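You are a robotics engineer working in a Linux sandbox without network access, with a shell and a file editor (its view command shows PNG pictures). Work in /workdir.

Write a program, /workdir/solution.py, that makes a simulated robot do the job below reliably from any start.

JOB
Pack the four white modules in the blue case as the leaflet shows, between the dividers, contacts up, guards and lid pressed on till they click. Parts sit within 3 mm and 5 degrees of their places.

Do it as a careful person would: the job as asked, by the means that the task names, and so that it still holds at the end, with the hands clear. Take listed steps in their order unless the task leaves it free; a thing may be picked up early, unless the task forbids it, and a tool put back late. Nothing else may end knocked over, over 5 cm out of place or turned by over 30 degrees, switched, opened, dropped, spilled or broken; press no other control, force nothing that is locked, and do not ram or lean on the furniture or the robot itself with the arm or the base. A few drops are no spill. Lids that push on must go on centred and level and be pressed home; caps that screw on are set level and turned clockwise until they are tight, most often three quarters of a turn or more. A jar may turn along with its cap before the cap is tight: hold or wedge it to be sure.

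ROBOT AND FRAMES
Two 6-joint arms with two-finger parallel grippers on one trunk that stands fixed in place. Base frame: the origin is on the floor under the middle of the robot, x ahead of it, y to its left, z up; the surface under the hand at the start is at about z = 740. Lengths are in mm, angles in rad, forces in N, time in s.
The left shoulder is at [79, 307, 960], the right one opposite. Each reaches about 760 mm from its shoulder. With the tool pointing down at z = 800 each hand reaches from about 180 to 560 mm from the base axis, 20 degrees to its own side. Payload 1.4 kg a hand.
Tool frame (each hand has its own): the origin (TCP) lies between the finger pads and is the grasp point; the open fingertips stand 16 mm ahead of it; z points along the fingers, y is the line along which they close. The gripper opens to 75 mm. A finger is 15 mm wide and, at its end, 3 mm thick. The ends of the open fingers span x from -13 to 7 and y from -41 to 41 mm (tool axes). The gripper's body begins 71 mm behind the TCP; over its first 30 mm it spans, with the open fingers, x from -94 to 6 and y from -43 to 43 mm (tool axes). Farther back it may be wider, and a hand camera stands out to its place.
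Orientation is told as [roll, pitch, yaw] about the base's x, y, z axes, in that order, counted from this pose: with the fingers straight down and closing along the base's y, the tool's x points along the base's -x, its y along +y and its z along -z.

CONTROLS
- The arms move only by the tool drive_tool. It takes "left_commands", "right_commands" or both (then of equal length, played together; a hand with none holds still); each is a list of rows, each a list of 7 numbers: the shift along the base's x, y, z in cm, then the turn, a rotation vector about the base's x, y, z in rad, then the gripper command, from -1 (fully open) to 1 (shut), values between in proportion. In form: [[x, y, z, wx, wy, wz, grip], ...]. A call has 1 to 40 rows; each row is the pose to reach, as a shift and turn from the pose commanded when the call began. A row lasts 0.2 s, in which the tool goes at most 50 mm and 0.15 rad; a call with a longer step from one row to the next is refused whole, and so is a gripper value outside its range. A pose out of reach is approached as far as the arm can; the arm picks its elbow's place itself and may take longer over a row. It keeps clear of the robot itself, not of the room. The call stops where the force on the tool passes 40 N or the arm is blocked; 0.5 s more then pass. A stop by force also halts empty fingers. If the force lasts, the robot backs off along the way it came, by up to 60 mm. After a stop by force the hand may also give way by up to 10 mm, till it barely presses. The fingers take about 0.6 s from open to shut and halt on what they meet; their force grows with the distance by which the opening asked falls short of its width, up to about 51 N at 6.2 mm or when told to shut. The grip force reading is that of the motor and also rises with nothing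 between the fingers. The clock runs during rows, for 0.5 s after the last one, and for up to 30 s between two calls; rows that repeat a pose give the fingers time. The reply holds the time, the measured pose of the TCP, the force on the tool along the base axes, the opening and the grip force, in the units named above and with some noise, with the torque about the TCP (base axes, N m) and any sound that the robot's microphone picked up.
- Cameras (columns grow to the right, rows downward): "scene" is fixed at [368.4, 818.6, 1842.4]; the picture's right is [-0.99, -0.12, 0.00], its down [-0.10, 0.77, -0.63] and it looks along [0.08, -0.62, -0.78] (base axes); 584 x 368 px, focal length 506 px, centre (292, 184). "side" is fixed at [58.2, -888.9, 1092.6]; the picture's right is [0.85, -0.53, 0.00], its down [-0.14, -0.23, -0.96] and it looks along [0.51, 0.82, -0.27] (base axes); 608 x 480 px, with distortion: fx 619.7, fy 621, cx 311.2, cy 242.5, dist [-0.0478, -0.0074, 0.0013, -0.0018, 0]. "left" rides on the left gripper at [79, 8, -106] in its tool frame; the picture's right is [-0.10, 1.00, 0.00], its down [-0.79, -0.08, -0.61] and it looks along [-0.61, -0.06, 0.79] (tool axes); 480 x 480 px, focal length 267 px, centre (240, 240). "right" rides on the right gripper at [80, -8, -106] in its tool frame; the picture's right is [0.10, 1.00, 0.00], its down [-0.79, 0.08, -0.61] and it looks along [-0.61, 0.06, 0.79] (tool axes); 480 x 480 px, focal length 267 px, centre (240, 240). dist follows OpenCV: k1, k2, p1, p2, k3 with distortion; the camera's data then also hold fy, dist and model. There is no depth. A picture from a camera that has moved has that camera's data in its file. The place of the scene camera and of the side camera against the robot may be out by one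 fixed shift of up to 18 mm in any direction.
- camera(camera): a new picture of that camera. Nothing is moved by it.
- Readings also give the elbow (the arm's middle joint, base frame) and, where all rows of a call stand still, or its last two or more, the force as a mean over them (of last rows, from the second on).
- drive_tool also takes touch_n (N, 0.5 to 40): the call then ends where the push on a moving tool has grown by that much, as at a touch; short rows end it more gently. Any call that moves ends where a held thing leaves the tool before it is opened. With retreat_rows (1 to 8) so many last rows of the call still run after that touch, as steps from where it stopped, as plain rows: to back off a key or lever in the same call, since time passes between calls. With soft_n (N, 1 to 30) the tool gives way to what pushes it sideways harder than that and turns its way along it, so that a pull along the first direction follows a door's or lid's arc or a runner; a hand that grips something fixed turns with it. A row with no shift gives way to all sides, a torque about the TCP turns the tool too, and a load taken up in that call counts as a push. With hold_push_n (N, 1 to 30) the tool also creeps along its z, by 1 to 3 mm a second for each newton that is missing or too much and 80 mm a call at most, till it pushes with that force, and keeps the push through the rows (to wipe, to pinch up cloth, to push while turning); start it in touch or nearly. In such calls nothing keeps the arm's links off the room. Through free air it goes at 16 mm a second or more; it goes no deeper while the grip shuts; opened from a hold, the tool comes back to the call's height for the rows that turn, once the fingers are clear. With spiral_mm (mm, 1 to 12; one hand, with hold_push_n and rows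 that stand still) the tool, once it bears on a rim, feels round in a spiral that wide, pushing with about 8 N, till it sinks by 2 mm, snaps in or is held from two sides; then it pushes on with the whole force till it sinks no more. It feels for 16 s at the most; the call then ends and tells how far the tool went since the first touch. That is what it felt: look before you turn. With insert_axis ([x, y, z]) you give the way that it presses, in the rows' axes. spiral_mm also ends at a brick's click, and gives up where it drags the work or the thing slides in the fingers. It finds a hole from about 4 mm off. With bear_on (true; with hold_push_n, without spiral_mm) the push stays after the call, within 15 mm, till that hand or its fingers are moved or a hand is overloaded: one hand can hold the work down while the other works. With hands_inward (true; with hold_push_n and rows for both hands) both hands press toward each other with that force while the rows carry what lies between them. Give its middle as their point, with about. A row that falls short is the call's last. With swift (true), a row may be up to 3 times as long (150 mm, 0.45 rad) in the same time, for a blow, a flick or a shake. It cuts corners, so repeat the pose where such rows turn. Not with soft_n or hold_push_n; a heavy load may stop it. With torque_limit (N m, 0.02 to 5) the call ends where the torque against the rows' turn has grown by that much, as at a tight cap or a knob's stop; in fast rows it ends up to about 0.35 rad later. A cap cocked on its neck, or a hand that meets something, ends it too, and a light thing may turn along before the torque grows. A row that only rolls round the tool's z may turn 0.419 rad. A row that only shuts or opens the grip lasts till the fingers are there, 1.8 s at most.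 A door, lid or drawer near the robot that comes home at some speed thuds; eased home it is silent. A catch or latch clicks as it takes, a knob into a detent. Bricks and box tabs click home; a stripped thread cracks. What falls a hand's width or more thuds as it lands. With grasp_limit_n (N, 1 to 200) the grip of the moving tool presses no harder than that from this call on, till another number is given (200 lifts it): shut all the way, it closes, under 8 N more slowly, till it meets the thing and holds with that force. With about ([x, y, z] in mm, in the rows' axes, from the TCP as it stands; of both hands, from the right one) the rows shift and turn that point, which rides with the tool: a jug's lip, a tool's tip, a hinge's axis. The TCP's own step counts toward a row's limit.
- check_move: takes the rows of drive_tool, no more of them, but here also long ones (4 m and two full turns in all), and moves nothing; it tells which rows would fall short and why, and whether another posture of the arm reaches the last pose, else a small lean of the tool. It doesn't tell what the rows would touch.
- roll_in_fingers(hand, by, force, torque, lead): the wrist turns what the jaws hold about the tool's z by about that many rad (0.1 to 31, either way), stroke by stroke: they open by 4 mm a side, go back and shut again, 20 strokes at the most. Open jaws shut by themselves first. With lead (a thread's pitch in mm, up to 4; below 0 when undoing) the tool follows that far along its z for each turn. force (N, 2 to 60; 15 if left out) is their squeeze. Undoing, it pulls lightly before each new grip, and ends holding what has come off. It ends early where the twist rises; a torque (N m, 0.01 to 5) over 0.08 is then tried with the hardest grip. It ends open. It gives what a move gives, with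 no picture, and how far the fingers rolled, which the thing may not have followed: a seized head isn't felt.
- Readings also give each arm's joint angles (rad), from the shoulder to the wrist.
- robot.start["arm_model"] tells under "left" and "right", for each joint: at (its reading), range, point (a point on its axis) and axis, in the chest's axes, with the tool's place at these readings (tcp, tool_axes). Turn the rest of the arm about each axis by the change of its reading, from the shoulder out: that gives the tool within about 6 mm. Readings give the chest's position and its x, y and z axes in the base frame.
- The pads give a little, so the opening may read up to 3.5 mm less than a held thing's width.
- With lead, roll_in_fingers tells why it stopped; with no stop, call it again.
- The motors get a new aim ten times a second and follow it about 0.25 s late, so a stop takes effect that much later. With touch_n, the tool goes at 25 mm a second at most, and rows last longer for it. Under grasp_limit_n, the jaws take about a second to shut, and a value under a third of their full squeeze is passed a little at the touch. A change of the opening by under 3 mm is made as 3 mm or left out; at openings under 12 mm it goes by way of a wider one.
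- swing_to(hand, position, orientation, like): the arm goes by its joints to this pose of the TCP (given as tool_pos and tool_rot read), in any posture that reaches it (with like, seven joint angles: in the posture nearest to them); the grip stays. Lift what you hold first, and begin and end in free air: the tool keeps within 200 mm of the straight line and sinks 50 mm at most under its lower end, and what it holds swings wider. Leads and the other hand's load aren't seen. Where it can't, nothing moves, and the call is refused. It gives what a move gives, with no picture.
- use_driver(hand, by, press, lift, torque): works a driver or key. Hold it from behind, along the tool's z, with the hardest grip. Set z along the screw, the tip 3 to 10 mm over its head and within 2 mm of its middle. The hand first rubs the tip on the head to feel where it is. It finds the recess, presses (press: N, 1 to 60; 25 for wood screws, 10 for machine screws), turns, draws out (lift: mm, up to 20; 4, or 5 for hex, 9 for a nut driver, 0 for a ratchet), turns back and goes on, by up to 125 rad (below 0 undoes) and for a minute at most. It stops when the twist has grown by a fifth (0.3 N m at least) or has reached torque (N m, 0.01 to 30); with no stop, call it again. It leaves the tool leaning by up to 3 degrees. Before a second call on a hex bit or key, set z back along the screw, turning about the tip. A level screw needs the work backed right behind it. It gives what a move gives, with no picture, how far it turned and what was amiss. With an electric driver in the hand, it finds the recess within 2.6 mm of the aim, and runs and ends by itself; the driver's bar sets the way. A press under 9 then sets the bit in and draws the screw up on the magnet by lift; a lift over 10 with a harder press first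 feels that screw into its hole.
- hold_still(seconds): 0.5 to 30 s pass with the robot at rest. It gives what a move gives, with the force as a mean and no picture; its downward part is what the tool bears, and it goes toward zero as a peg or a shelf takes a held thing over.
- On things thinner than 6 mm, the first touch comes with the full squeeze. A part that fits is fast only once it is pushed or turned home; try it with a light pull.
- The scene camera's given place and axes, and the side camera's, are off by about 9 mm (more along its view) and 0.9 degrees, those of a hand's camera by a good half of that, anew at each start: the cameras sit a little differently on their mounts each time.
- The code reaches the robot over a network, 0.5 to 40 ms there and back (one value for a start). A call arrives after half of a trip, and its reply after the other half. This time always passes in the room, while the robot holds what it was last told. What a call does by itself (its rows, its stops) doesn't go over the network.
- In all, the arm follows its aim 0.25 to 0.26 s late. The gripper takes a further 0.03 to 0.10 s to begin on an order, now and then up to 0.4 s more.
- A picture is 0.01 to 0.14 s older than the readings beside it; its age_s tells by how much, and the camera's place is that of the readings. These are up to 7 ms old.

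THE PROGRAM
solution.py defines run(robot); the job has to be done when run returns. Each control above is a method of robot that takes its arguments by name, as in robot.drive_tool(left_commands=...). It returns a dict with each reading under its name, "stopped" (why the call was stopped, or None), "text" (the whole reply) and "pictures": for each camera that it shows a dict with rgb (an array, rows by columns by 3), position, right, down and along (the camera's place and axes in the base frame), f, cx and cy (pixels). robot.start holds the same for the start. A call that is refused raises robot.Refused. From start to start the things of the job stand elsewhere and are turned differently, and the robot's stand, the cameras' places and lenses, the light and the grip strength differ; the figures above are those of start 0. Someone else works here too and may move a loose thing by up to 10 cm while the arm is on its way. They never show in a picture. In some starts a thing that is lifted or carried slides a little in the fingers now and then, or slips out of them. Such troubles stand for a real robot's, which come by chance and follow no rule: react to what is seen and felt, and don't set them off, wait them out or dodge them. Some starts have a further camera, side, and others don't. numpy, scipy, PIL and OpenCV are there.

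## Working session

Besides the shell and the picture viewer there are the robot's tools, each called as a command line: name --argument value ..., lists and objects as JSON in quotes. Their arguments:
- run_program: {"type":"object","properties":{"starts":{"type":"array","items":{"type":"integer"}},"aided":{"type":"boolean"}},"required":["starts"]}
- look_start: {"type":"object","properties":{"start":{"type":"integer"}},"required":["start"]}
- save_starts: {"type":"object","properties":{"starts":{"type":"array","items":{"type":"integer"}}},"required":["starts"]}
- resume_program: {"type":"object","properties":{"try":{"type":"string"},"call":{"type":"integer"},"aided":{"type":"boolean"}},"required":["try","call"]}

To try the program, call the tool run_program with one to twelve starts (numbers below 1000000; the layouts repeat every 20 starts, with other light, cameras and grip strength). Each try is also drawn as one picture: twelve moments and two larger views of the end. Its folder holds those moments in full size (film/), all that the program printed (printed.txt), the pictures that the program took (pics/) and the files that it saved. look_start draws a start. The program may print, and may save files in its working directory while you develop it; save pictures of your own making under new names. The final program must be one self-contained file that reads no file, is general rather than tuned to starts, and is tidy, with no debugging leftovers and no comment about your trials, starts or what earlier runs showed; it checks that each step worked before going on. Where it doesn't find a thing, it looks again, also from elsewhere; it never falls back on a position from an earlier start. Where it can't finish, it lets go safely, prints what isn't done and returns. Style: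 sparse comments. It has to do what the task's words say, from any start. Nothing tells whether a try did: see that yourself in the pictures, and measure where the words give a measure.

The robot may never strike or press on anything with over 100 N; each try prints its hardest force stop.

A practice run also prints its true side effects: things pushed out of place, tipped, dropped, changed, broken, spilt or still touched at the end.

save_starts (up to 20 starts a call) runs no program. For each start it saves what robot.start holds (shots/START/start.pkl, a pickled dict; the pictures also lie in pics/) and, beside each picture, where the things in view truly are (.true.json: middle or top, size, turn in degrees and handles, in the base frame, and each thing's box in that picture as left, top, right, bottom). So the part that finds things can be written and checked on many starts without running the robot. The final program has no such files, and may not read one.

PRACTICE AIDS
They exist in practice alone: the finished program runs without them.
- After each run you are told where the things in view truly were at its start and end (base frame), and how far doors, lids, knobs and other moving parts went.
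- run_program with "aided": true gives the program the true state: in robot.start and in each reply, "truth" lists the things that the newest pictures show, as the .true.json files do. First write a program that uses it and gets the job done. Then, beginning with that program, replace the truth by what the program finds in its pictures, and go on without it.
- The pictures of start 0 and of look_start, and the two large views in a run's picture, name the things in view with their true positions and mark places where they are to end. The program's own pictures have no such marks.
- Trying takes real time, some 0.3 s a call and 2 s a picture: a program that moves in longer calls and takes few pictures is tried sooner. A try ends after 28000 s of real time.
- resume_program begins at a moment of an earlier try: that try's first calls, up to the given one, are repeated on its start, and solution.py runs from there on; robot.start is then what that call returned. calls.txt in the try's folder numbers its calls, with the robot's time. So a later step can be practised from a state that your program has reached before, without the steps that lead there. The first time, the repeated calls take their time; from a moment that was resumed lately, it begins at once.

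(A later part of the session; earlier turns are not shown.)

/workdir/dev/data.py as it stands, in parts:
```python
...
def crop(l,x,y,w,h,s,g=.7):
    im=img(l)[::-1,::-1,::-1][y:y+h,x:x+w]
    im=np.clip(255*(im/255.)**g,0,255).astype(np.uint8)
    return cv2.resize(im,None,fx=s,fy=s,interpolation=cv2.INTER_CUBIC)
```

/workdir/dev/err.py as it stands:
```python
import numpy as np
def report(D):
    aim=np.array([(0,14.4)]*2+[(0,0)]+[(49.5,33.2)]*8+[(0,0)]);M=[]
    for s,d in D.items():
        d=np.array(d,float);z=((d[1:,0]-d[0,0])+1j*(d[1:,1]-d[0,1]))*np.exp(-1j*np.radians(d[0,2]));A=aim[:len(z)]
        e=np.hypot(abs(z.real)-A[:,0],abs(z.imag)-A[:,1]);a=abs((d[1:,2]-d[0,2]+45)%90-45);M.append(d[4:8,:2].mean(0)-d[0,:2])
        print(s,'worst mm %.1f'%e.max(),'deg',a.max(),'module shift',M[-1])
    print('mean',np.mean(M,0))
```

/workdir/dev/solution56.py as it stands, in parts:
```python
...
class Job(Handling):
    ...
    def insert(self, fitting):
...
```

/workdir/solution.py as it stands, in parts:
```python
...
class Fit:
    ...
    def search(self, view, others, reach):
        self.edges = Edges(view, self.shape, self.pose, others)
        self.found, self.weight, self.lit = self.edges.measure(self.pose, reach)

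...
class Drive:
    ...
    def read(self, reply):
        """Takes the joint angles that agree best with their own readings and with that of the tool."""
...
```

run_program --starts '[292,293,294,295,296,297,298,299,300,301,302,303]' --aided false

```text
start 292: the program ran to its end; ended at 1189 s after 812 calls; force stops 0; side effects: none; picture: runs/056_start292/film.png
truly, at the start (base frame, mm): transit case middle [572.0, -113.0, 764.0], turned -42.0 degrees; long divider middle [595.0, 180.0, 771.0], turned -90.0 degrees; long divider middle [640.0, 180.0, 771.0], turned -90.0 degrees; cross divider middle [550.0, 180.0, 771.0], turned -90.0 degrees; white module middle [368.0, -207.0, 772.0], turned -10.0 degrees; white module middle [415.0, -344.0, 772.0], turned 11.0 degrees; white module middle [419.0, -414.0, 772.0], turned -8.0 degrees; white module middle [462.0, -504.0, 772.0], turned 78.0 degrees; contact guard middle [406.0, 50.0, 746.0], turned -16.0 degrees; contact guard middle [359.0, 117.0, 746.0], turned -5.0 degrees; contact guard middle [404.0, 188.0, 746.0], turned 0.0 degrees; contact guard middle [529.0, 293.0, 746.0], turned 6.0 degrees; case lid middle [603.0, -395.0, 773.0], turned -92.0 degrees
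truly, at the end (base frame, mm): transit case middle [394.0, -6.0, 764.0], turned -90.0 degrees; long divider middle [380.0, -6.0, 767.0], turned 90.0 degrees; long divider middle [408.0, -6.0, 767.0], turned 90.0 degrees; cross divider middle [394.0, -6.0, 767.0], turned 180.0 degrees; white module middle [360.0, -54.0, 776.0], turned 90.0 degrees; white module middle [426.0, -55.0, 776.0], turned 90.0 degrees; white module middle [426.0, 43.0, 776.0], turned 90.0 degrees; white module middle [361.0, 45.0, 776.0], turned 90.0 degrees; contact guard middle [426.0, 43.0, 805.0], turned -90.0 degrees; contact guard middle [426.0, -55.0, 805.0], turned -90.0 degrees; contact guard middle [360.0, -54.0, 805.0], turned -90.0 degrees; contact guard middle [361.0, 45.0, 805.0], turned -90.0 degrees; case lid middle [394.0, -6.0, 812.0], turned -90.0 degrees
The case is packed and its lid has clicked.

start 293: the program ran to its end; ended at 1005 s after 667 calls; force stops 0; side effects: none; picture: runs/056_start293/film.png
truly, at the start (base frame, mm): transit case middle [545.0, -39.0, 764.0], turned -107.0 degrees; long divider middle [545.0, 230.0, 771.0], turned -90.0 degrees; long divider middle [590.0, 230.0, 771.0], turned -90.0 degrees; cross divider middle [500.0, 230.0, 771.0], turned -90.0 degrees; white module middle [406.0, -229.0, 772.0], turned -5.0 degrees; white module middle [401.0, -294.0, 772.0], turned -12.0 degrees; white module middle [393.0, -376.0, 772.0], turned 0.0 degrees; white module middle [393.0, -459.0, 772.0], turned 23.0 degrees; contact guard middle [403.0, 29.0, 746.0], turned 17.0 degrees; contact guard middle [313.0, 92.0, 746.0], turned 12.0 degrees; contact guard middle [416.0, 144.0, 746.0], turned 0.0 degrees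; contact guard middle [501.0, 343.0, 746.0], turned -105.0 degrees; case lid middle [587.0, -329.0, 773.0], turned -92.0 degrees
truly, at the end (base frame, mm): transit case middle [354.0, -27.0, 764.0], turned -100.0 degrees; long divider middle [368.0, -29.0, 767.0], turned -100.0 degrees; long divider middle [340.0, -25.0, 767.0], turned 80.0 degrees; cross divider middle [353.0, -27.0, 767.0], turned -10.0 degrees; white module middle [328.0, 27.0, 776.0], turned 81.0 degrees; white module middle [393.0, 15.0, 776.0], turned 80.0 degrees; white module middle [312.0, -70.0, 776.0], turned 81.0 degrees; white module middle [377.0, -81.0, 776.0], turned 80.0 degrees; contact guard middle [312.0, -70.0, 805.0], turned -100.0 degrees; contact guard middle [328.0, 27.0, 805.0], turned -100.0 degrees; contact guard middle [393.0, 15.0, 805.0], turned -100.0 degrees; contact guard middle [377.0, -81.0, 805.0], turned 80.0 degrees; case lid middle [354.0, -27.0, 812.0], turned -100.0 degrees
The case is packed and its lid has clicked.

start 294: the program ran to its end; ended at 1291 s after 855 calls; force stops 0; side effects: none; picture: runs/056_start294/film.png
truly, at the start (base frame, mm): transit case middle [560.0, -101.0, 764.0], turned -85.0 degrees; long divider middle [595.0, 180.0, 771.0], turned -90.0 degrees; long divider middle [640.0, 180.0, 771.0], turned -90.0 degrees; cross divider middle [550.0, 180.0, 771.0], turned -90.0 degrees; white module middle [383.0, -234.0, 772.0], turned 0.0 degrees; white module middle [478.0, -304.0, 772.0], turned -23.0 degrees; white module middle [382.0, -418.0, 772.0], turned 3.0 degrees; white module middle [410.0, -506.0, 772.0], turned 2.0 degrees; contact guard middle [400.0, -11.0, 746.0], turned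 9.0 degrees; contact guard middle [543.0, 66.0, 746.0], turned 4.0 degrees; contact guard middle [379.0, 115.0, 746.0], turned -26.0 degrees; contact guard middle [426.0, 238.0, 746.0], turned -176.0 degrees; case lid middle [633.0, -367.0, 773.0], turned -107.0 degrees
truly, at the end (base frame, mm): transit case middle [370.0, 36.0, 764.0], turned -99.0 degrees; long divider middle [356.0, 37.0, 767.0], turned 81.0 degrees; long divider middle [384.0, 33.0, 767.0], turned 81.0 degrees; cross divider middle [370.0, 35.0, 767.0], turned 172.0 degrees; white module middle [394.0, -18.0, 776.0], turned 81.0 degrees; white module middle [330.0, -8.0, 776.0], turned 81.0 degrees; white module middle [409.0, 79.0, 776.0], turned 81.0 degrees; white module middle [344.0, 88.0, 776.0], turned 81.0 degrees; contact guard middle [330.0, -8.0, 805.0], turned -99.0 degrees; contact guard middle [344.0, 88.0, 805.0], turned -99.0 degrees; contact guard middle [394.0, -18.0, 805.0], turned -99.0 degrees; contact guard middle [409.0, 79.0, 805.0], turned 81.0 degrees; case lid middle [370.0, 36.0, 812.0], turned -99.0 degrees
The case is packed and its lid has clicked.

start 295: the program ran to its end; ended at 1151 s after 773 calls; force stops 0; side effects: none; picture: runs/056_start295/film.png
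truly, at the start (base frame, mm): transit case middle [462.0, -311.0, 764.0], turned -75.0 degrees; long divider middle [495.0, -20.0, 771.0], turned -90.0 degrees; long divider middle [540.0, -20.0, 771.0], turned -90.0 degrees; cross divider middle [450.0, -20.0, 771.0], turned -90.0 degrees; white module middle [284.0, -401.0, 772.0], turned 31.0 degrees; white module middle [268.0, -521.0, 772.0], turned -7.0 degrees; white module middle [388.0, -617.0, 772.0], turned 7.0 degrees; white module middle [363.0, -688.0, 772.0], turned 172.0 degrees; contact guard middle [307.0, -201.0, 746.0], turned 8.0 degrees; contact guard middle [334.0, -81.0, 746.0], turned -30.0 degrees; contact guard middle [342.0, 3.0, 746.0], turned -22.0 degrees; contact guard middle [440.0, 122.0, 746.0], turned -141.0 degrees; case lid middle [559.0, -594.0, 773.0], turned -89.0 degrees
truly, at the end (base frame, mm): transit case middle [340.0, -22.0, 764.0], turned -91.0 degrees; long divider middle [326.0, -21.0, 767.0], turned -91.0 degrees; long divider middle [354.0, -22.0, 767.0], turned -91.0 degrees; cross divider middle [340.0, -21.0, 767.0], turned 179.0 degrees; white module middle [374.0, -72.0, 776.0], turned 89.0 degrees; white module middle [306.0, -69.0, 776.0], turned 90.0 degrees; white module middle [373.0, 29.0, 776.0], turned 89.0 degrees; white module middle [307.0, 29.0, 776.0], turned -91.0 degrees; contact guard middle [374.0, -72.0, 805.0], turned 89.0 degrees; contact guard middle [306.0, -69.0, 805.0], turned -91.0 degrees; contact guard middle [373.0, 29.0, 805.0], turned -91.0 degrees; contact guard middle [307.0, 29.0, 805.0], turned 89.0 degrees; case lid middle [340.0, -22.0, 812.0], turned 89.0 degrees
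The case is packed and its lid has clicked.

start 296: the program ran to its end; ended at 1109 s after 759 calls; force stops 0; side effects: none; picture: runs/056_start296/film.png
truly, at the start (base frame, mm): transit case middle [532.0, -99.0, 764.0], turned -90.0 degrees; long divider middle [595.0, 180.0, 771.0], turned -90.0 degrees; long divider middle [640.0, 180.0, 771.0], turned -90.0 degrees; cross divider middle [550.0, 180.0, 771.0], turned -90.0 degrees; white module middle [543.0, -248.0, 772.0], turned 3.0 degrees; white module middle [429.0, -293.0, 772.0], turned -8.0 degrees; white module middle [460.0, -396.0, 772.0], turned -6.0 degrees; white module middle [429.0, -485.0, 772.0], turned 124.0 degrees; contact guard middle [387.0, -2.0, 746.0], turned -29.0 degrees; contact guard middle [356.0, 134.0, 746.0], turned -38.0 degrees; contact guard middle [347.0, 209.0, 746.0], turned -2.0 degrees; contact guard middle [461.0, 195.0, 746.0], turned 35.0 degrees; case lid middle [700.0, -373.0, 773.0], turned -94.0 degrees
truly, at the end (base frame, mm): transit case middle [396.0, 1.0, 764.0], turned -89.0 degrees; long divider middle [410.0, 1.0, 767.0], turned 91.0 degrees; long divider middle [381.0, 0.0, 767.0], turned 91.0 degrees; cross divider middle [396.0, 0.0, 767.0], turned -178.0 degrees; white module middle [429.0, -47.0, 776.0], turned 91.0 degrees; white module middle [363.0, -49.0, 776.0], turned 92.0 degrees; white module middle [426.0, 50.0, 776.0], turned 91.0 degrees; white module middle [361.0, 50.0, 776.0], turned -88.0 degrees; contact guard middle [363.0, -49.0, 805.0], turned -88.0 degrees; contact guard middle [426.0, 50.0, 805.0], turned -89.0 degrees; contact guard middle [361.0, 50.0, 805.0], turned -89.0 degrees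; contact guard middle [429.0, -47.0, 805.0], turned -89.0 degrees; case lid middle [396.0, 1.0, 812.0], turned -89.0 degrees
The case is packed and its lid has clicked.

start 297: the program ran to its end; ended at 1077 s after 718 calls; force stops 0; side effects: none; picture: runs/056_start297/film.png
truly, at the start (base frame, mm): transit case middle [505.0, -142.0, 764.0], turned -100.0 degrees; long divider middle [545.0, 130.0, 771.0], turned -90.0 degrees; long divider middle [590.0, 130.0, 771.0], turned -90.0 degrees; cross divider middle [500.0, 130.0, 771.0], turned -90.0 degrees; white module middle [321.0, -250.0, 772.0], turned 15.0 degrees; white module middle [381.0, -363.0, 772.0], turned -33.0 degrees; white module middle [386.0, -470.0, 772.0], turned -1.0 degrees; white module middle [442.0, -578.0, 772.0], turned 6.0 degrees; contact guard middle [327.0, -89.0, 746.0], turned 33.0 degrees; contact guard middle [351.0, 21.0, 746.0], turned 0.0 degrees; contact guard middle [338.0, 174.0, 746.0], turned 2.0 degrees; contact guard middle [371.0, 256.0, 746.0], turned -173.0 degrees; case lid middle [616.0, -412.0, 773.0], turned -99.0 degrees
truly, at the end (base frame, mm): transit case middle [355.0, -22.0, 764.0], turned -90.0 degrees; long divider middle [370.0, -21.0, 767.0], turned 90.0 degrees; long divider middle [341.0, -22.0, 767.0], turned 90.0 degrees; cross divider middle [355.0, -21.0, 767.0], turned 0.0 degrees; white module middle [389.0, -70.0, 776.0], turned 90.0 degrees; white module middle [322.0, 29.0, 776.0], turned 90.0 degrees; white module middle [388.0, 28.0, 776.0], turned 90.0 degrees; white module middle [323.0, -70.0, 776.0], turned 90.0 degrees; contact guard middle [322.0, 29.0, 805.0], turned -90.0 degrees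; contact guard middle [323.0, -70.0, 805.0], turned -90.0 degrees; contact guard middle [388.0, 28.0, 805.0], turned -90.0 degrees; contact guard middle [389.0, -70.0, 805.0], turned 90.0 degrees; case lid middle [355.0, -22.0, 812.0], turned -90.0 degrees
The case is packed and its lid has clicked.

start 298: the program ran to its end; ended at 1107 s after 744 calls; force stops 0; side effects: none; picture: runs/056_start298/film.png
truly, at the start (base frame, mm): transit case middle [581.0, -82.0, 764.0], turned -161.0 degrees; long divider middle [595.0, 180.0, 771.0], turned -90.0 degrees; long divider middle [640.0, 180.0, 771.0], turned -90.0 degrees; cross divider middle [550.0, 180.0, 771.0], turned -90.0 degrees; white module middle [387.0, -217.0, 772.0], turned -2.0 degrees; white module middle [385.0, -335.0, 772.0], turned -35.0 degrees; white module middle [433.0, -415.0, 772.0], turned -7.0 degrees; white module middle [393.0, -494.0, 772.0], turned -24.0 degrees; contact guard middle [399.0, -44.0, 746.0], turned -34.0 degrees; contact guard middle [381.0, 33.0, 746.0], turned 26.0 degrees; contact guard middle [387.0, 149.0, 746.0], turned -4.0 degrees; contact guard middle [462.0, 285.0, 746.0], turned 168.0 degrees; case lid middle [624.0, -341.0, 773.0], turned -97.0 degrees
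truly, at the end (base frame, mm): transit case middle [384.0, -41.0, 764.0], turned -91.0 degrees; long divider middle [399.0, -42.0, 767.0], turned -91.0 degrees; long divider middle [370.0, -41.0, 767.0], turned -91.0 degrees; cross divider middle [385.0, -41.0, 767.0], turned 179.0 degrees; white module middle [349.0, -92.0, 776.0], turned 89.0 degrees; white module middle [418.0, 7.0, 776.0], turned 89.0 degrees; white module middle [351.0, 10.0, 776.0], turned 89.0 degrees; white module middle [416.0, -93.0, 776.0], turned 89.0 degrees; contact guard middle [349.0, -92.0, 805.0], turned 89.0 degrees; contact guard middle [351.0, 10.0, 805.0], turned -91.0 degrees; contact guard middle [418.0, 7.0, 805.0], turned -91.0 degrees; contact guard middle [416.0, -93.0, 805.0], turned 89.0 degrees; case lid middle [384.0, -41.0, 812.0], turned -91.0 degrees
The case is packed and its lid has clicked.

start 299: the program ran to its end; ended at 1098 s after 743 calls; force stops 0; side effects: none; picture: runs/056_start299/film.png
truly, at the start (base frame, mm): transit case middle [540.0, -85.0, 764.0], turned -83.0 degrees; long divider middle [595.0, 180.0, 771.0], turned -90.0 degrees; long divider middle [640.0, 180.0, 771.0], turned -90.0 degrees; cross divider middle [550.0, 180.0, 771.0], turned -90.0 degrees; white module middle [420.0, -258.0, 772.0], turned -33.0 degrees; white module middle [497.0, -340.0, 772.0], turned -1.0 degrees; white module middle [479.0, -414.0, 772.0], turned -10.0 degrees; white module middle [529.0, -493.0, 772.0], turned 14.0 degrees; contact guard middle [385.0, -18.0, 746.0], turned 11.0 degrees; contact guard middle [412.0, 93.0, 746.0], turned 15.0 degrees; contact guard middle [407.0, 230.0, 746.0], turned 7.0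 degrees; contact guard middle [461.0, 299.0, 746.0], turned 8.0 degrees; case lid middle [673.0, -381.0, 773.0], turned -80.0 degrees
truly, at the end (base frame, mm): transit case middle [373.0, -4.0, 764.0], turned -89.0 degrees; long divider middle [358.0, -4.0, 767.0], turned 91.0 degrees; long divider middle [387.0, -3.0, 767.0], turned 91.0 degrees; cross divider middle [372.0, -4.0, 767.0], turned -179.0 degrees; white module middle [340.0, -53.0, 776.0], turned 91.0 degrees; white module middle [338.0, 44.0, 776.0], turned 91.0 degrees; white module middle [407.0, -52.0, 776.0], turned 91.0 degrees; white module middle [404.0, 46.0, 776.0], turned 91.0 degrees; contact guard middle [407.0, -52.0, 805.0], turned -89.0 degrees; contact guard middle [340.0, -53.0, 805.0], turned -89.0 degrees; contact guard middle [404.0, 46.0, 805.0], turned -90.0 degrees; contact guard middle [338.0, 44.0, 805.0], turned -89.0 degrees; case lid middle [373.0, -4.0, 812.0], turned 91.0 degrees
The case is packed and its lid has clicked.

start 300: the program ran to its end; ended at 1078 s after 727 calls; force stops 0; side effects: none; picture: runs/056_start300/film.png
truly, at the start (base frame, mm): transit case middle [572.0, -127.0, 764.0], turned -23.0 degrees; long divider middle [595.0, 180.0, 771.0], turned -90.0 degrees; long divider middle [640.0, 180.0, 771.0], turned -90.0 degrees; cross divider middle [550.0, 180.0, 771.0], turned -90.0 degrees; white module middle [418.0, -283.0, 772.0], turned 10.0 degrees; white module middle [461.0, -351.0, 772.0], turned -2.0 degrees; white module middle [453.0, -411.0, 772.0], turned -12.0 degrees; white module middle [453.0, -525.0, 772.0], turned 14.0 degrees; contact guard middle [510.0, 27.0, 746.0], turned 35.0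 degrees; contact guard middle [407.0, 44.0, 746.0], turned 127.0 degrees; contact guard middle [370.0, 199.0, 746.0], turned -29.0 degrees; contact guard middle [401.0, 320.0, 746.0], turned 12.0 degrees; case lid middle [612.0, -422.0, 773.0], turned -97.0 degrees
truly, at the end (base frame, mm): transit case middle [388.0, 3.0, 764.0], turned -88.0 degrees; long divider middle [374.0, 2.0, 767.0], turned 92.0 degrees; long divider middle [402.0, 3.0, 767.0], turned 92.0 degrees; cross divider middle [388.0, 2.0, 767.0], turned -178.0 degrees; white module middle [418.0, 54.0, 776.0], turned 92.0 degrees; white module middle [352.0, 49.0, 776.0], turned 92.0 degrees; white module middle [357.0, -48.0, 776.0], turned 93.0 degrees; white module middle [422.0, -47.0, 776.0], turned 92.0 degrees; contact guard middle [352.0, 49.0, 805.0], turned -88.0 degrees; contact guard middle [418.0, 54.0, 805.0], turned 92.0 degrees; contact guard middle [422.0, -47.0, 805.0], turned -88.0 degrees; contact guard middle [357.0, -48.0, 805.0], turned -88.0 degrees; case lid middle [388.0, 3.0, 812.0], turned -88.0 degrees
The case is packed and its lid has clicked.

start 301: the program ran to its end; ended at 1096 s after 742 calls; force stops 0; side effects: none; picture: runs/056_start301/film.png
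truly, at the start (base frame, mm): transit case middle [585.0, -105.0, 764.0], turned -152.0 degrees; long divider middle [595.0, 180.0, 771.0], turned -90.0 degrees; long divider middle [640.0, 180.0, 771.0], turned -90.0 degrees; cross divider middle [550.0, 180.0, 771.0], turned -90.0 degrees; white module middle [389.0, -211.0, 772.0], turned 7.0 degrees; white module middle [439.0, -289.0, 772.0], turned 3.0 degrees; white module middle [417.0, -394.0, 772.0], turned -6.0 degrees; white module middle [445.0, -466.0, 772.0], turned 26.0 degrees; contact guard middle [384.0, -20.0, 746.0], turned -27.0 degrees; contact guard middle [373.0, 119.0, 746.0], turned -115.0 degrees; contact guard middle [454.0, 205.0, 746.0], turned 10.0 degrees; contact guard middle [355.0, 236.0, 746.0], turned -11.0 degrees; case lid middle [602.0, -377.0, 773.0], turned -93.0 degrees
truly, at the end (base frame, mm): transit case middle [370.0, -15.0, 764.0], turned -93.0 degrees; long divider middle [384.0, -15.0, 767.0], turned 87.0 degrees; long divider middle [356.0, -14.0, 767.0], turned 87.0 degrees; cross divider middle [370.0, -15.0, 767.0], turned 176.0 degrees; white module middle [335.0, -61.0, 776.0], turned 87.0 degrees; white module middle [404.0, 33.0, 776.0], turned 87.0 degrees; white module middle [340.0, 37.0, 776.0], turned 87.0 degrees; white module middle [400.0, -66.0, 776.0], turned 87.0 degrees; contact guard middle [400.0, -66.0, 805.0], turned -93.0 degrees; contact guard middle [404.0, 33.0, 805.0], turned 87.0 degrees; contact guard middle [335.0, -61.0, 805.0], turned -93.0 degrees; contact guard middle [340.0, 37.0, 805.0], turned -93.0 degrees; case lid middle [370.0, -15.0, 812.0], turned -93.0 degrees
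The case is packed and its lid has clicked.

start 302: the program ran to its end; ended at 1000 s after 666 calls; force stops 0; side effects: none; picture: runs/056_start302/film.png
truly, at the start (base frame, mm): transit case middle [594.0, -58.0, 764.0], turned -102.0 degrees; long divider middle [595.0, 230.0, 771.0], turned -90.0 degrees; long divider middle [640.0, 230.0, 771.0], turned -90.0 degrees; cross divider middle [550.0, 230.0, 771.0], turned -90.0 degrees; white module middle [392.0, -204.0, 772.0], turned 10.0 degrees; white module middle [483.0, -273.0, 772.0], turned 7.0 degrees; white module middle [483.0, -360.0, 772.0], turned -168.0 degrees; white module middle [373.0, -436.0, 772.0], turned -1.0 degrees; contact guard middle [466.0, 48.0, 746.0], turned 1.0 degrees; contact guard middle [368.0, 85.0, 746.0], turned 7.0 degrees; contact guard middle [431.0, 217.0, 746.0], turned -20.0 degrees; contact guard middle [419.0, 302.0, 746.0], turned 19.0 degrees; case lid middle [625.0, -330.0, 773.0], turned -92.0 degrees
truly, at the end (base frame, mm): transit case middle [370.0, -13.0, 764.0], turned -90.0 degrees; long divider middle [384.0, -14.0, 767.0], turned 90.0 degrees; long divider middle [355.0, -13.0, 767.0], turned 90.0 degrees; cross divider middle [370.0, -13.0, 767.0], turned 178.0 degrees; white module middle [336.0, 37.0, 776.0], turned 90.0 degrees; white module middle [336.0, -61.0, 776.0], turned 90.0 degrees; white module middle [402.0, 36.0, 776.0], turned -90.0 degrees; white module middle [402.0, -63.0, 776.0], turned 90.0 degrees; contact guard middle [402.0, -63.0, 805.0], turned -90.0 degrees; contact guard middle [336.0, 37.0, 805.0], turned -90.0 degrees; contact guard middle [336.0, -61.0, 805.0], turned -90.0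 degrees; contact guard middle [402.0, 36.0, 805.0], turned -90.0 degrees; case lid middle [370.0, -13.0, 812.0], turned -90.0 degrees
The case is packed and its lid has clicked.

start 303: the program ran to its end; ended at 1147 s after 743 calls; force stops 0; side effects: none; picture: runs/056_start303/film.png
truly, at the start (base frame, mm): transit case middle [505.0, -176.0, 764.0], turned 91.0 degrees; long divider middle [545.0, 130.0, 771.0], turned -90.0 degrees; long divider middle [590.0, 130.0, 771.0], turned -90.0 degrees; cross divider middle [500.0, 130.0, 771.0], turned -90.0 degrees; white module middle [368.0, -222.0, 772.0], turned 9.0 degrees; white module middle [336.0, -285.0, 772.0], turned -2.0 degrees; white module middle [368.0, -369.0, 772.0], turned 14.0 degrees; white module middle [352.0, -542.0, 772.0], turned 8.0 degrees; contact guard middle [380.0, 12.0, 746.0], turned 135.0 degrees; contact guard middle [351.0, 114.0, 746.0], turned 8.0 degrees; contact guard middle [435.0, 167.0, 746.0], turned 160.0 degrees; contact guard middle [508.0, 287.0, 746.0], turned 35.0 degrees; case lid middle [573.0, -468.0, 773.0], turned -106.0 degrees
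truly, at the end (base frame, mm): transit case middle [349.0, -17.0, 764.0], turned 89.0 degrees; long divider middle [335.0, -17.0, 767.0], turned 89.0 degrees; long divider middle [364.0, -18.0, 767.0], turned 89.0 degrees; cross divider middle [349.0, -17.0, 767.0], turned -2.0 degrees; white module middle [317.0, 33.0, 776.0], turned 89.0 degrees; white module middle [382.0, 33.0, 776.0], turned 89.0 degrees; white module middle [380.0, -68.0, 776.0], turned 89.0 degrees; white module middle [315.0, -65.0, 776.0], turned 89.0 degrees; contact guard middle [315.0, -65.0, 805.0], turned 89.0 degrees; contact guard middle [380.0, -68.0, 805.0], turned -92.0 degrees; contact guard middle [382.0, 33.0, 805.0], turned 88.0 degrees; contact guard middle [317.0, 33.0, 805.0], turned -91.0 degrees; case lid middle [349.0, -17.0, 812.0], turned -91.0 degrees
The case is packed and its lid has clicked.
```

```bash
cd /workdir && cat > /tmp/m56.py <<'E'
import sys; sys.path.insert(0,'/workdir/dev')
from err import report
report({
292:[(394,-6,-90),(380,-6,90),(408,-6,90),(394,-6,180),(360,-54,90),(426,-55,90),(426,43,90),(361,45,90),(426,43,-90),(426,-55,-90),(360,-54,-90),(361,45,-90),(394,-6,-90)],
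293:[(354,-27,-100),(368,-29,-100),(340,-25,80),(353,-27,-10),(328,27,81),(393,15,80),(312,-70,81),(377,-81,80),(312,-70,-100),(328,27,-100),(393,15,-100),(377,-81,80),(354,-27,-100)],
294:[(370,36,-99),(356,37,81),(384,33,81),(370,35,172),(394,-18,81),(330,-8,81),(409,79,81),(344,88,81),(330,-8,-99),(344,88,-99),(394,-18,-99),(409,79,81),(370,36,-99)],
295:[(340,-22,-91),(326,-21,-91),(354,-22,-91),(340,-21,179),(374,-72,89),(306,-69,90),(373,29,89),(307,29,-91),(374,-72,89),(306,-69,-91),(373,29,-91),(307,29,89),(340,-22,89)],
296:[(396,1,-89),(410,1,91),(381,0,91),(396,0,-178),(429,-47,91),(363,-49,92),(426,50,91),(361,50,-88),(363,-49,-88),(426,50,-89),(361,50,-89),(429,-47,-89),(396,1,-89)],
297:[(355,-22,-90),(370,-21,90),(341,-22,90),(355,-21,0),(389,-70,90),(322,29,90),(388,28,90),(323,-70,90),(322,29,-90),(323,-70,-90),(388,28,-90),(389,-70,90),(355,-22,-90)],
298:[(384,-41,-91),(399,-42,-91),(370,-41,-91),(385,-41,179),(349,-92,89),(418,7,89),(351,10,89),(416,-93,89),(349,-92,89),(351,10,-91),(418,7,-91),(416,-93,89),(384,-41,-91)],
299:[(373,-4,-89),(358,-4,91),(387,-3,91),(372,-4,-179),(340,-53,91),(338,44,91),(407,-52,91),(404,46,91),(407,-52,-89),(340,-53,-89),(404,46,-90),(338,44,-89),(373,-4,91)],
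300:[(388,3,-88),(374,2,92),(402,3,92),(388,2,-178),(418,54,92),(352,49,92),(357,-48,93),(422,-47,92),(352,49,-88),(418,54,92),(422,-47,-88),(357,-48,-88),(388,3,-88)],
301:[(370,-15,-93),(384,-15,87),(356,-14,87),(370,-15,176),(335,-61,87),(404,33,87),(340,37,87),(400,-66,87),(400,-66,-93),(404,33,87),(335,-61,-93),(340,37,-93),(370,-15,-93)],
302:[(370,-13,-90),(384,-14,90),(355,-13,90),(370,-13,178),(336,37,90),(336,-61,90),(402,36,-90),(402,-63,90),(402,-63,-90),(336,37,-90),(336,-61,-90),(402,36,-90),(370,-13,-90)],
303:[(349,-17,89),(335,-17,89),(364,-18,89),(349,-17,-2),(317,33,89),(382,33,89),(380,-68,89),(315,-65,89),(315,-65,89),(380,-68,-92),(382,33,88),(317,33,-91),(349,-17,-91)],
})
E
python3 /tmp/m56.py; for d in runs/056_start*; do echo $d $(awk '$NF=="swing_to"{printf "%s ", $1}' $d/calls.txt) "|" $(cat $d/printed.txt); done; ls runs/056_start292; cat dev/near.py; cmp solution.py dev/solution56.py && echo same
```

```text
292 worst mm 1.7 deg 0.0 module shift [-0.75  0.75]
293 worst mm 2.5 deg 1.0 module shift [-1.5  -0.25]
294 worst mm 2.3 deg 1.0 module shift [-0.75 -0.75]
295 worst mm 2.3 deg 1.0 module shift [0.   1.25]
296 worst mm 2.6 deg 1.0 module shift [-1.25  0.  ]
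297 worst mm 1.9 deg 0.0 module shift [0.5  1.25]
298 worst mm 2.3 deg 0.0 module shift [-0.5 -1. ]
299 worst mm 1.3 deg 1.0 module shift [-0.75  0.25]
300 worst mm 2.6 deg 1.0 module shift [-0.75 -1.  ]
301 worst mm 1.9 deg 1.0 module shift [-0.25  0.75]
302 worst mm 1.7 deg 2.0 module shift [-1.    0.25]
303 worst mm 1.6 deg 1.0 module shift [-0.5   0.25]
mean [-0.625       0.14583333]
runs/056_start292 1 2 | The case is packed and its lid has clicked.
runs/056_start293 1 2 | The case is packed and its lid has clicked.
runs/056_start294 1 2 796 797 | The case is packed and its lid has clicked.
runs/056_start295 1 2 | The case is packed and its lid has clicked.
runs/056_start296 1 2 | The case is packed and its lid has clicked.
runs/056_start297 1 2 | The case is packed and its lid has clicked.
runs/056_start298 1 2 | The case is packed and its lid has clicked.
runs/056_start299 1 2 | The case is packed and its lid has clicked.
runs/056_start300 1 2 | The case is packed and its lid has clicked.
runs/056_start301 1 2 | The case is packed and its lid has clicked.
runs/056_start302 1 2 | The case is packed and its lid has clicked.
runs/056_start303 1 2 | The case is packed and its lid has clicked.
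calls.txt
film
film.png
pics
printed.txt
solution.py
import sys,glob
from PIL import Image,ImageDraw
rows=[]
for spec in sys.argv[1:]:
    run,call=spec.split(':');call=int(call)
    C=[l.split() for l in open(f'/workdir/runs/{run}/calls.txt')];cams=[int(c[0]) for c in C if c[-1]=='camera']
    P=[p for p in sorted(glob.glob(f'/workdir/runs/{run}/pics/*.png'),key=lambda p:int(p.split('/')[-1].split('_')[0])) if not p.split('/')[-1].startswith('000')]
    k=sum(c<call for c in cams);print(run,len(cams),len(P),' '.join(c[0]+':'+c[1]+c[3][0] for c in C[call-14:call+6]))
    rows.append([(cams[i],P[i]) for i in range(k-2,k+3)])
S=300;W=Image.new('RGB',(5*S,len(rows)*S))
for j,r in enumerate(rows):
    for i,(c,p) in enumerate(r):
        im=Image.open(p).convert('RGB').resize((S,S));ImageDraw.Draw(im).text((4,4),f'{sys.argv[1+j]} call {c} '+p.split('_')[-1][:-4],fill=(255,255,0));W.paste(im,(i*S,j*S))
W.save('/workdir/view/a.png')
same
```

View /workdir/runs/056_start294/film.png

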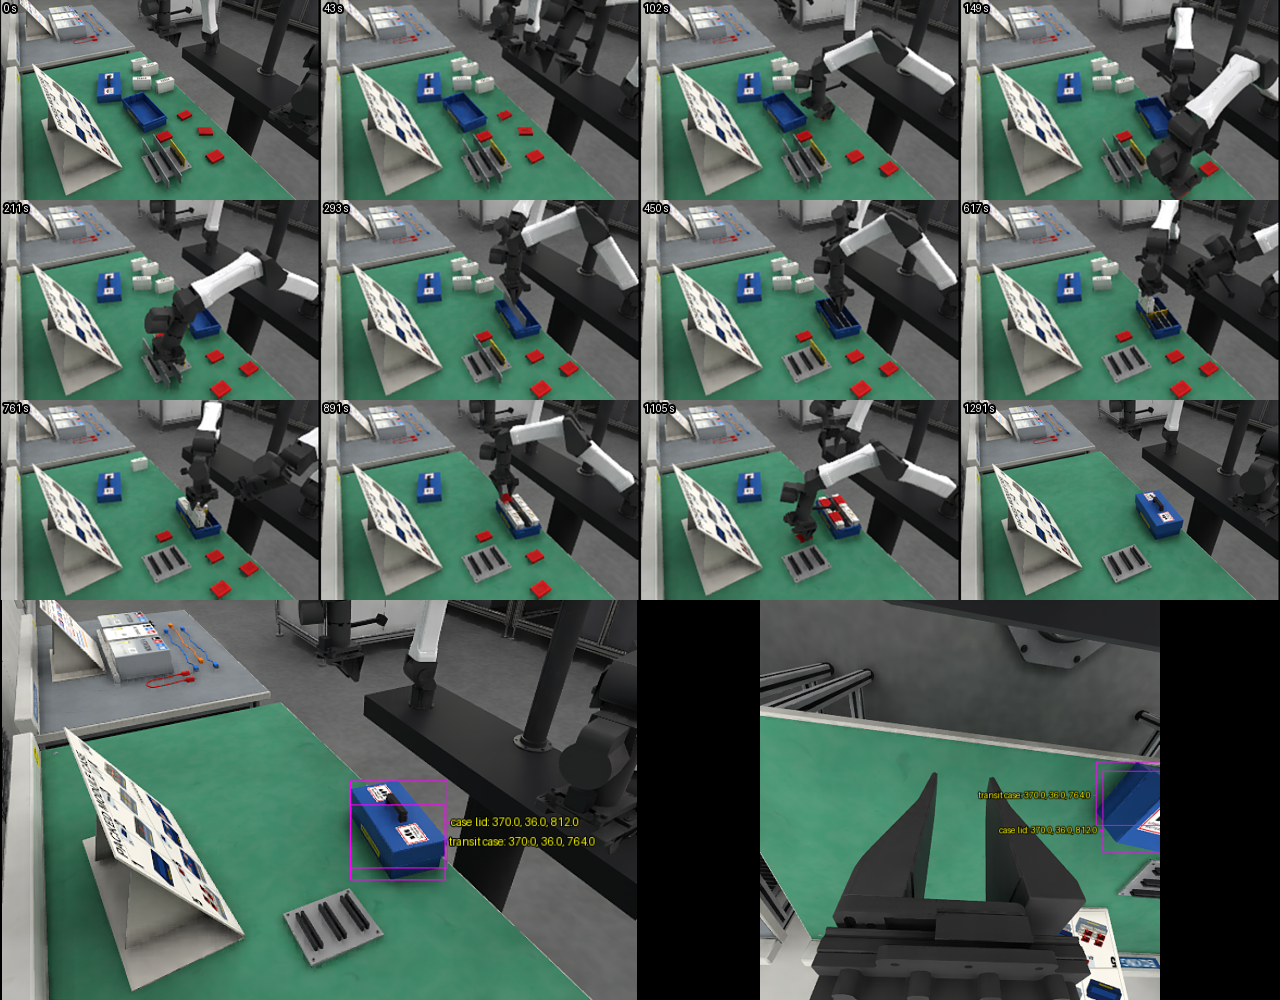

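```bash
cd /workdir && python3 dev/near.py 056_start294:796 056_start294:812 && sed -n 775,815p runs/056_start294/calls.txt
```

```text
056_start294 180 180 783:1177.8c 784:1180.4d 785:1180.4c 786:1183.2d 787:1184.3d 788:1185.5d 789:1186.6d 790:1187.7d 791:1188.9d 792:1190.2d 793:1191.2d 794:1196.6d 795:1201.7d 796:1202.5s 797:1203.2s 798:1204.4d 799:1208.9d 800:1208.9c 801:1211.8d 802:1211.9c
056_start294 180 180 799:1208.9d 800:1208.9c 801:1211.8d 802:1211.9c 803:1217.8d 804:1217.8c 805:1220.5d 806:1220.6c 807:1223.3d 808:1224.5d 809:1225.6d 810:1226.8d 811:1227.9d 812:1229.0d 813:1230.2d 814:1231.5d 815:1232.5d 816:1239.0d 817:1243.0d 818:1243.0c
775 1162.0 s drive_tool
776 1162.0 s camera
777 1164.6 s drive_tool
778 1168.3 s drive_tool
779 1169.9 s drive_tool
780 1172.0 s drive_tool
781 1172.1 s camera
782 1177.8 s drive_tool
783 1177.8 s camera
784 1180.4 s drive_tool
785 1180.4 s camera
786 1183.2 s drive_tool
787 1184.3 s drive_tool
788 1185.5 s drive_tool
789 1186.6 s drive_tool
790 1187.7 s drive_tool
791 1188.9 s drive_tool
792 1190.2 s drive_tool
793 1191.2 s drive_tool
794 1196.6 s drive_tool
795 1201.7 s drive_tool
796 1202.5 s swing_to
797 1203.2 s swing_to
798 1204.4 s drive_tool
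799 1208.9 s drive_tool
800 1208.9 s camera
801 1211.8 s drive_tool
802 1211.9 s camera
803 1217.8 s drive_tool
804 1217.8 s camera
805 1220.5 s drive_tool
806 1220.6 s camera
807 1223.3 s drive_tool
808 1224.5 s drive_tool
809 1225.6 s drive_tool
810 1226.8 s drive_tool
811 1227.9 s drive_tool
812 1229.0 s drive_tool
813 1230.2 s drive_tool
814 1231.5 s drive_tool
815 1232.5 s drive_tool
```

View /workdir/view/a.png

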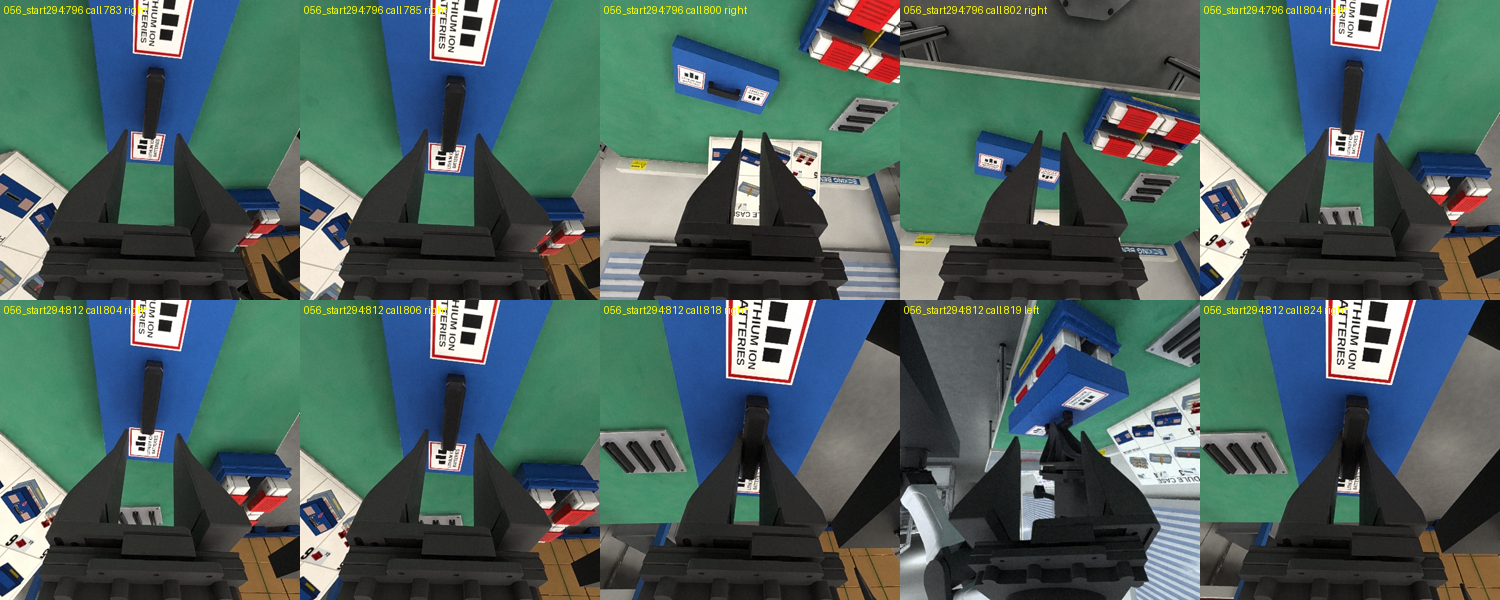

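```bash
cd /workdir && cat src/f_hand.py
```

```text
SAFE = TABLE + 95
LINK = 50
SHOULDER = np.eye(6)[1]
STIFFNESS = np.array([80, 80, 80, 10, 10, 10]) * 1e3
HAND_BALLS = np.array([(-44, 0, -88, 75), (-48, 0, -150, 55), (97, 0, -125, 36), (-15, 0, -35, 55), (0, 0, 0, 42)])


def tool_pose(position, yaw=0.0, lean=0.0):
    return pose(position, turn((0, 0, yaw)) @ turn((0, -lean, 0)) @ DOWN)


def grip_for(opening):
    return float(np.clip(1 - opening / 37.5, -1, 1))


def gap(balls, others):
    """Least room between two sets of balls; the arms' links have to keep further apart than the rest."""
    room = norm(balls[:, None, :3] - others[:, :3], axis=2) - balls[:, None, 3] - others[:, 3]
    return (room - 75 * np.outer(balls[:, 3] == LINK, others[:, 3] == LINK)).min()


class Hand(Arm):
    """An arm's moves, with whatever it holds."""

    def __init__(self, robot, side, filter_):
        super().__init__(robot, side, filter_)
        self.held, self.safe = None, SAFE
        self.home = self.linkage.solve(tool_pose((250, 1.2 * self.linkage.base[1], 960)))

    def holds(self):
        width = self.held.plan.width
        return max(width - 4, 0.4 * width) < self.width < width + 11

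    def cargo(self):
        return apply(self.held.local, self.held.shape.box) if self.held else np.zeros((1, 3))

    def lowest(self, q):
        return apply(self.tool(q), np.vstack([hand_shape(75).corners, self.cargo()]))[:, 2].min()

    def balls(self, q):
        tool, joints, _ = self.linkage.chain(q + self.bias(q))
        links = np.vstack([np.linspace(joints[k], joints[k + 1], 5) for k in (1, 2, 3)])
        centres = np.vstack([links, apply(tool, HAND_BALLS[:, :3]), apply(tool, self.cargo())])
        return np.c_[centres, np.r_[np.full(len(links), LINK), HAND_BALLS[:, 3], np.full(len(self.cargo()), 10)]]

    def lever(self, q):
        """Drop of the tool for each radian of the shoulder."""
        return -self.linkage.slopes(q, self.linkage.chain(q)[0][:3, 3])[2, 1]

    def upward(self, q, height):
        """Joint poses straight up from q; where the reach ends, the shoulder alone lifts on."""
        tool, path, count = self.tool(q), [q], max(1, int(np.ceil(height / 10)))
        for k in range(1, count + 1):
            step = self.solve(above(tool, height * k / count), -0.03)
            path.append(path[-1] - SHOULDER * height / count / self.lever(path[-1]) if step is None else step)
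        return path

    def on_arc(self, tool, height):
        """The pose from which the shoulder alone lowers the tool by that height to this one."""
        q = self.reach(tool)
        return self.tool(q - SHOULDER * height / self.lever(q))

    def reach(self, tool):
        q = self.solve(tool, -0.03)
        if q is None:
            raise Mishap(f'the {self.side} arm cannot reach its aim')
        return q

    def raised(self, q):
        for _ in range(2):
            q = q - SHOULDER * max(0, self.safe - self.lowest(q)) / self.lever(q)
        return q

    def route(self, goal):
        """Up, across at a safe height and down."""
        safe = self.safe
        up, down = (self.upward(q, safe - self.lowest(q)) if self.lowest(q) < safe - 3 else [q] for q in (self.q, goal))
        span = down[-1] - up[-1]
        count = int(np.ceil(np.abs(span * (1, 1, 1, 0.7, 0.7, 0.7)).max() / (0.05 if self.held else 0.07))) + 1
        shares = (1 - np.cos(np.pi * np.arange(1, count + 1) / count)) / 2
        return up[1:] + [self.raised(up[-1] + share * span) for share in shares] + down[-2::-1]

    def follow(self, path, free=True):
        # A grip or a release that was cut short must not carry anything off.
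        if self.grip == 1 and not self.held:
            self.open_to(self.width + 16)
        super().follow(path, free)

    def travel(self, goal):
        path = self.route(goal)
        self.make_room(path)
        self.follow(path)

    def clear_of(self, path):
        """Whether the other arm can take this path past this one."""
        balls = self.balls(self.q)
        return all(gap(self.other.balls(q), balls) >= self.berth for q in path)

    def make_room(self, path):
        other = self.other
        if np.abs(other.q - other.home).max() > 0.2 and not other.clear_of(path):
            other.follow(other.route(other.home))

    def go(self, tool, height=0, free=True):
        """To a tool pose or so far over it: in a line if that is near, else over everything."""
        goal = self.upward(self.reach(tool), height)[-1]
        tool = self.tool(goal)
        shift = tool[:3, 3] - self.pose[:3, 3]
        if norm(shift[:2]) > 30 or norm(turn_vector(tool[:3, :3] @ self.pose[:3, :3].T)) > 0.25:
            return self.travel(goal)
        path = np.linspace(self.q, goal, int(norm(shift) / 8) + 3)[1:]
        places = np.linspace(self.pose[:3, 3], tool[:3, 3], len(path) + 1)[1:]
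        line = [self.solve(pose(place, self.tool(q)[:3, :3])) for place, q in zip(places, path)]
        self.follow([q for q in line[:-1] if q is not None] + [goal], free=free)

    def rise(self, height):
        self.follow(self.upward(self.q, height)[1:], free=False)

    def open_to(self, opening):
        self.play([self.command] * 2, grip=grip_for(opening))

    def close(self, force):
        for _ in range(4):
            before = self.width
            self.play([self.command] * 2, grip=1.0, grasp_limit_n=force)
            if abs(self.width - before) < 1:
                return

    def align(self, aim, point, tolerance, clear=-9.0):
        """Nudges the wrist till the shoulder's arc leads a point of the tool down to where the aim has it."""
        joints, rest = [1, 3, 4, 5], self.lead(self.q, np.zeros(6))
        for _ in range(7):
            here, lever = apply(self.pose, point), self.lever(self.q)
            slopes = self.linkage.slopes(self.q + self.bias(self.q), here)[[0, 1, 2, 5]][:, joints]
            error = np.r_[apply(aim, point) - here, turn_vector(aim[:3, :3] @ self.pose[:3, :3].T)[2]]
            change = np.zeros(6)
            change[joints] = np.linalg.solve(slopes, error)
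            if change[1] * lever < clear:
                change = SHOULDER * (change[1] - (clear + 2) / lever)
            else:
                change *= np.abs(change) * (0, 0, 0, 280, 200, 100) > tolerance
            if not change.any():
                return
            self.nudge(np.clip(change, -0.03, 0.03), rest)
            rest = self.command

    def sink(self, height, point, force=3.0):
        """Lowers a point of the tool by the shoulder alone; False if it meets more than that force."""
        command = np.where(SHOULDER, self.lead(self.q, SHOULDER) - 0.008, self.lead(self.q, np.zeros(6)))
        for _ in range(8):
            short, lever = apply(self.pose, point)[2] - height, self.lever(self.q)
            room = force * lever / STIFFNESS[1] + self.lead(self.q, SHOULDER)[1] - command[1]
            if short < 0.6 or room < 0.002:
                break
            steps = np.linspace(command, command + SHOULDER * min(max(short / lever, 0.003), room), 3)
            command = steps[-1]
            self.play(steps)
        return apply(self.pose, point)[2] - height < 1.5

    def level(self, height, point):
        rest = self.lead(self.q, np.zeros(6))
        for _ in range(5):
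            over = apply(self.pose, point)[2] - height
            if abs(over) < 0.8:
                return
            self.nudge(SHOULDER * over / self.lever(self.q), rest)

    def flex(self, q, force, point):
        """How far the joints give when a point of the tool exerts this force."""
        return force @ self.linkage.slopes(q, apply(self.linkage.chain(q)[0], point))[:3] / STIFFNESS

    def bear(self, q, ways, force, point):
        command = self.lead(q, ways) + self.flex(q, force, point)
        self.play([*np.linspace(self.command, command, 4)[1:], command])

    def push(self, force, point):
        self.bear(self.q, np.array([0, 1, 1, 0, 0, 0]), np.array([0, 0, -force]), point)

    def feed(self, tool, height, point, forces, tolerance=0.8):
        """Moves straight up or down to that height over a tool pose, trying the next force wherever it sticks."""
        base, level, forces = self.solve(tool, -0.06), apply(tool, point)[2], list(forces)
        way = np.sign(level + height - apply(self.pose, point)[2])
        while base is not None:
            now = apply(self.pose, point)[2] - level
            if way * (height - now) < tolerance or not forces:
                return way * (height - now) < tolerance
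            step = min(way * (height - now), 14)
            here, there = (self.upward(base, now + way * part)[-1] for part in (0, step))
            self.bear(there, np.sign(there - here) * (np.abs(there - here) > 2e-4 * step), forces[0], point)
            if way * (apply(self.pose, point)[2] - level - now) < 0.5 * step:
                forces.pop(0)
        return False

    def pinch(self, height):
        """Takes a plate lightly with the fingertips at this height, or higher if it stands much askew between them."""
        for opening in (14, 17.5, 15, 18.5, 16, None):
            self.level(height, TIP)
            self.relax()
            self.close(12)
            askew = self.width > 6.2
            if not opening or self.squeeze < 17 and not askew and abs(apply(self.pose, TIP)[2] - height) < 2:
                return
            height += askew
            self.open_to(opening)

    def tug(self, force):
        """Pulls briefly with this force at the fingertips, and tells how far they rose."""
        before, turning = self.pose[2, 3], force @ self.linkage.slopes(self.q, apply(self.pose, TIP))[:3]
        full = self.lead(self.q, np.sign(turning) * (np.abs(turning) > 100)) + self.flex(self.q, force, TIP)
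        half = (full + self.lead(self.q, np.zeros(6))) / 2
        try:
            self.play([half, full, full, half])
        except Mishap:
            with contextlib.suppress(Mishap):
                self.anchor()
        return self.pose[2, 3] - before

    def draw_out(self, force):
        """Eases a plate up its slot. Tilted fingers cant it: a light grip and a little push aside let it slide."""
        closing, start, push, lift = self.pose[:3, 1], self.pose[2, 3], 0, 3.0
        aside = closing * (1, 1, 0) * np.clip(10 * closing[2], -1, 1)
        for height in (10, 14, 18, 22):
            while self.pose[2, 3] < start + height:
                if lift > 6 or not self.holds():
                    return False
                # The push is kept just short of what frees the plate, or the hand would spring away with it.
                rose = self.tug(push * aside + (0, 0, lift))
                note('tug', push, lift, rose, self.width)
                push = push + 0.25 if rose < 1 else max(0, push - 0.25 * min(rose, 4))
                if push > 3:
                    push, lift = 0, lift + 0.75
            self.relax()
            # The gripper skips a small change of its order, so the squeeze is raised in steps.
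            for step in (25, 40, force):
                if self.squeeze < 45:
                    self.close(step)
            while self.pose[2, 3] < start + 22:
                if self.tug(np.array([0, 0, 4.0])) < 2.5:
                    break
            else:
                return True
            self.relax()
            self.close(12)
            push = 0
        return False

    def relax(self):
        self.play(np.linspace(self.command, self.lead(self.q, np.zeros(6)), 4)[1:])
```

```bash
cd /workdir && python3 - <<'E'
from PIL import Image, ImageDraw
import ast, collections, re
S=[292,293,295,296,297,298,299,300,301,302,303]
for name,part in (('a',S[:6]),('b',S[6:])):
    W=Image.new('RGB',(1920,3*450))
    for k,s in enumerate(part):
        im=Image.open(f'runs/056_start{s}/film.png').convert('RGB').crop((0,0,1280,600)).resize((960,450))
        ImageDraw.Draw(im).text((60,2),f'start {s}',fill=(255,255,0))
        W.paste(im,((k%2)*960,(k//2)*450))
    W.save(f'view/{name}.png')
src=open('solution.py').read(); tree=ast.parse(src)
defs=[n.name for n in ast.walk(tree) if isinstance(n,(ast.FunctionDef,ast.ClassDef))]
defs+=[t.id for n in tree.body if isinstance(n,ast.Assign) for x in n.targets for t in ast.walk(x) if isinstance(t,ast.Name)]
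defs+=[(a.asname or a.name) for n in tree.body if isinstance(n,(ast.Import,ast.ImportFrom)) for a in n.names]
print('unused:',[d for d in defs if len(re.findall(r'\b'+re.escape(d)+r'\b',src))<2])
print([l.strip() for l in src.split('\n') if re.search(r'\bopen\(|print\(|imread|imwrite|pickle|np\.load|sleep|truth',l)])
print(src[:900])
E
```

```text
unused: []
['def footprint(thing):', 'distance, small = passing(shape, routes, footprint(other)), other.shape in (GUARD, MODULE)', 'room = np.min([passing(thing.shape, places, footprint(other)) for other in world.known([thing])], axis=0)', "print(f'Stopped: {mishap}. Not packed:', ', '.join(f'{count} x {name}' for name, count in left.items()))", "print('The case is packed and its lid has clicked.')"]
"""Packs four modules in the transit case: dividers, modules, guards, lid."""
import collections
import contextlib
import functools
import itertools
import re

import cv2
import numpy as np
from scipy.linalg import block_diag
from scipy.spatial import ConvexHull
from scipy.spatial.transform import Rotation

TABLE = 740.0
DOWN = np.diag([-1.0, 1.0, -1.0])
norm = np.linalg.norm


class Mishap(Exception):
    """A step did not go as it should."""


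class Lost(Mishap):
    """A thing is nowhere to be seen, or past recovering."""


def turn(vector):
    return cv2.Rodrigues(np.array(vector, float))[0]


def turn_vector(matrix):
    return Rotation.from_matrix(matrix).as_rotvec()


def pose(position=(0, 0, 0), axes=np.eye(3)):
    out = np.eye(4)
    out[:3, :3], out[:3, 3] = axes, position
    return out


def flat_pose(x, y, yaw, z=TABLE):
    return pose((x, y, z), turn((0, 0, yaw)))


def 
```

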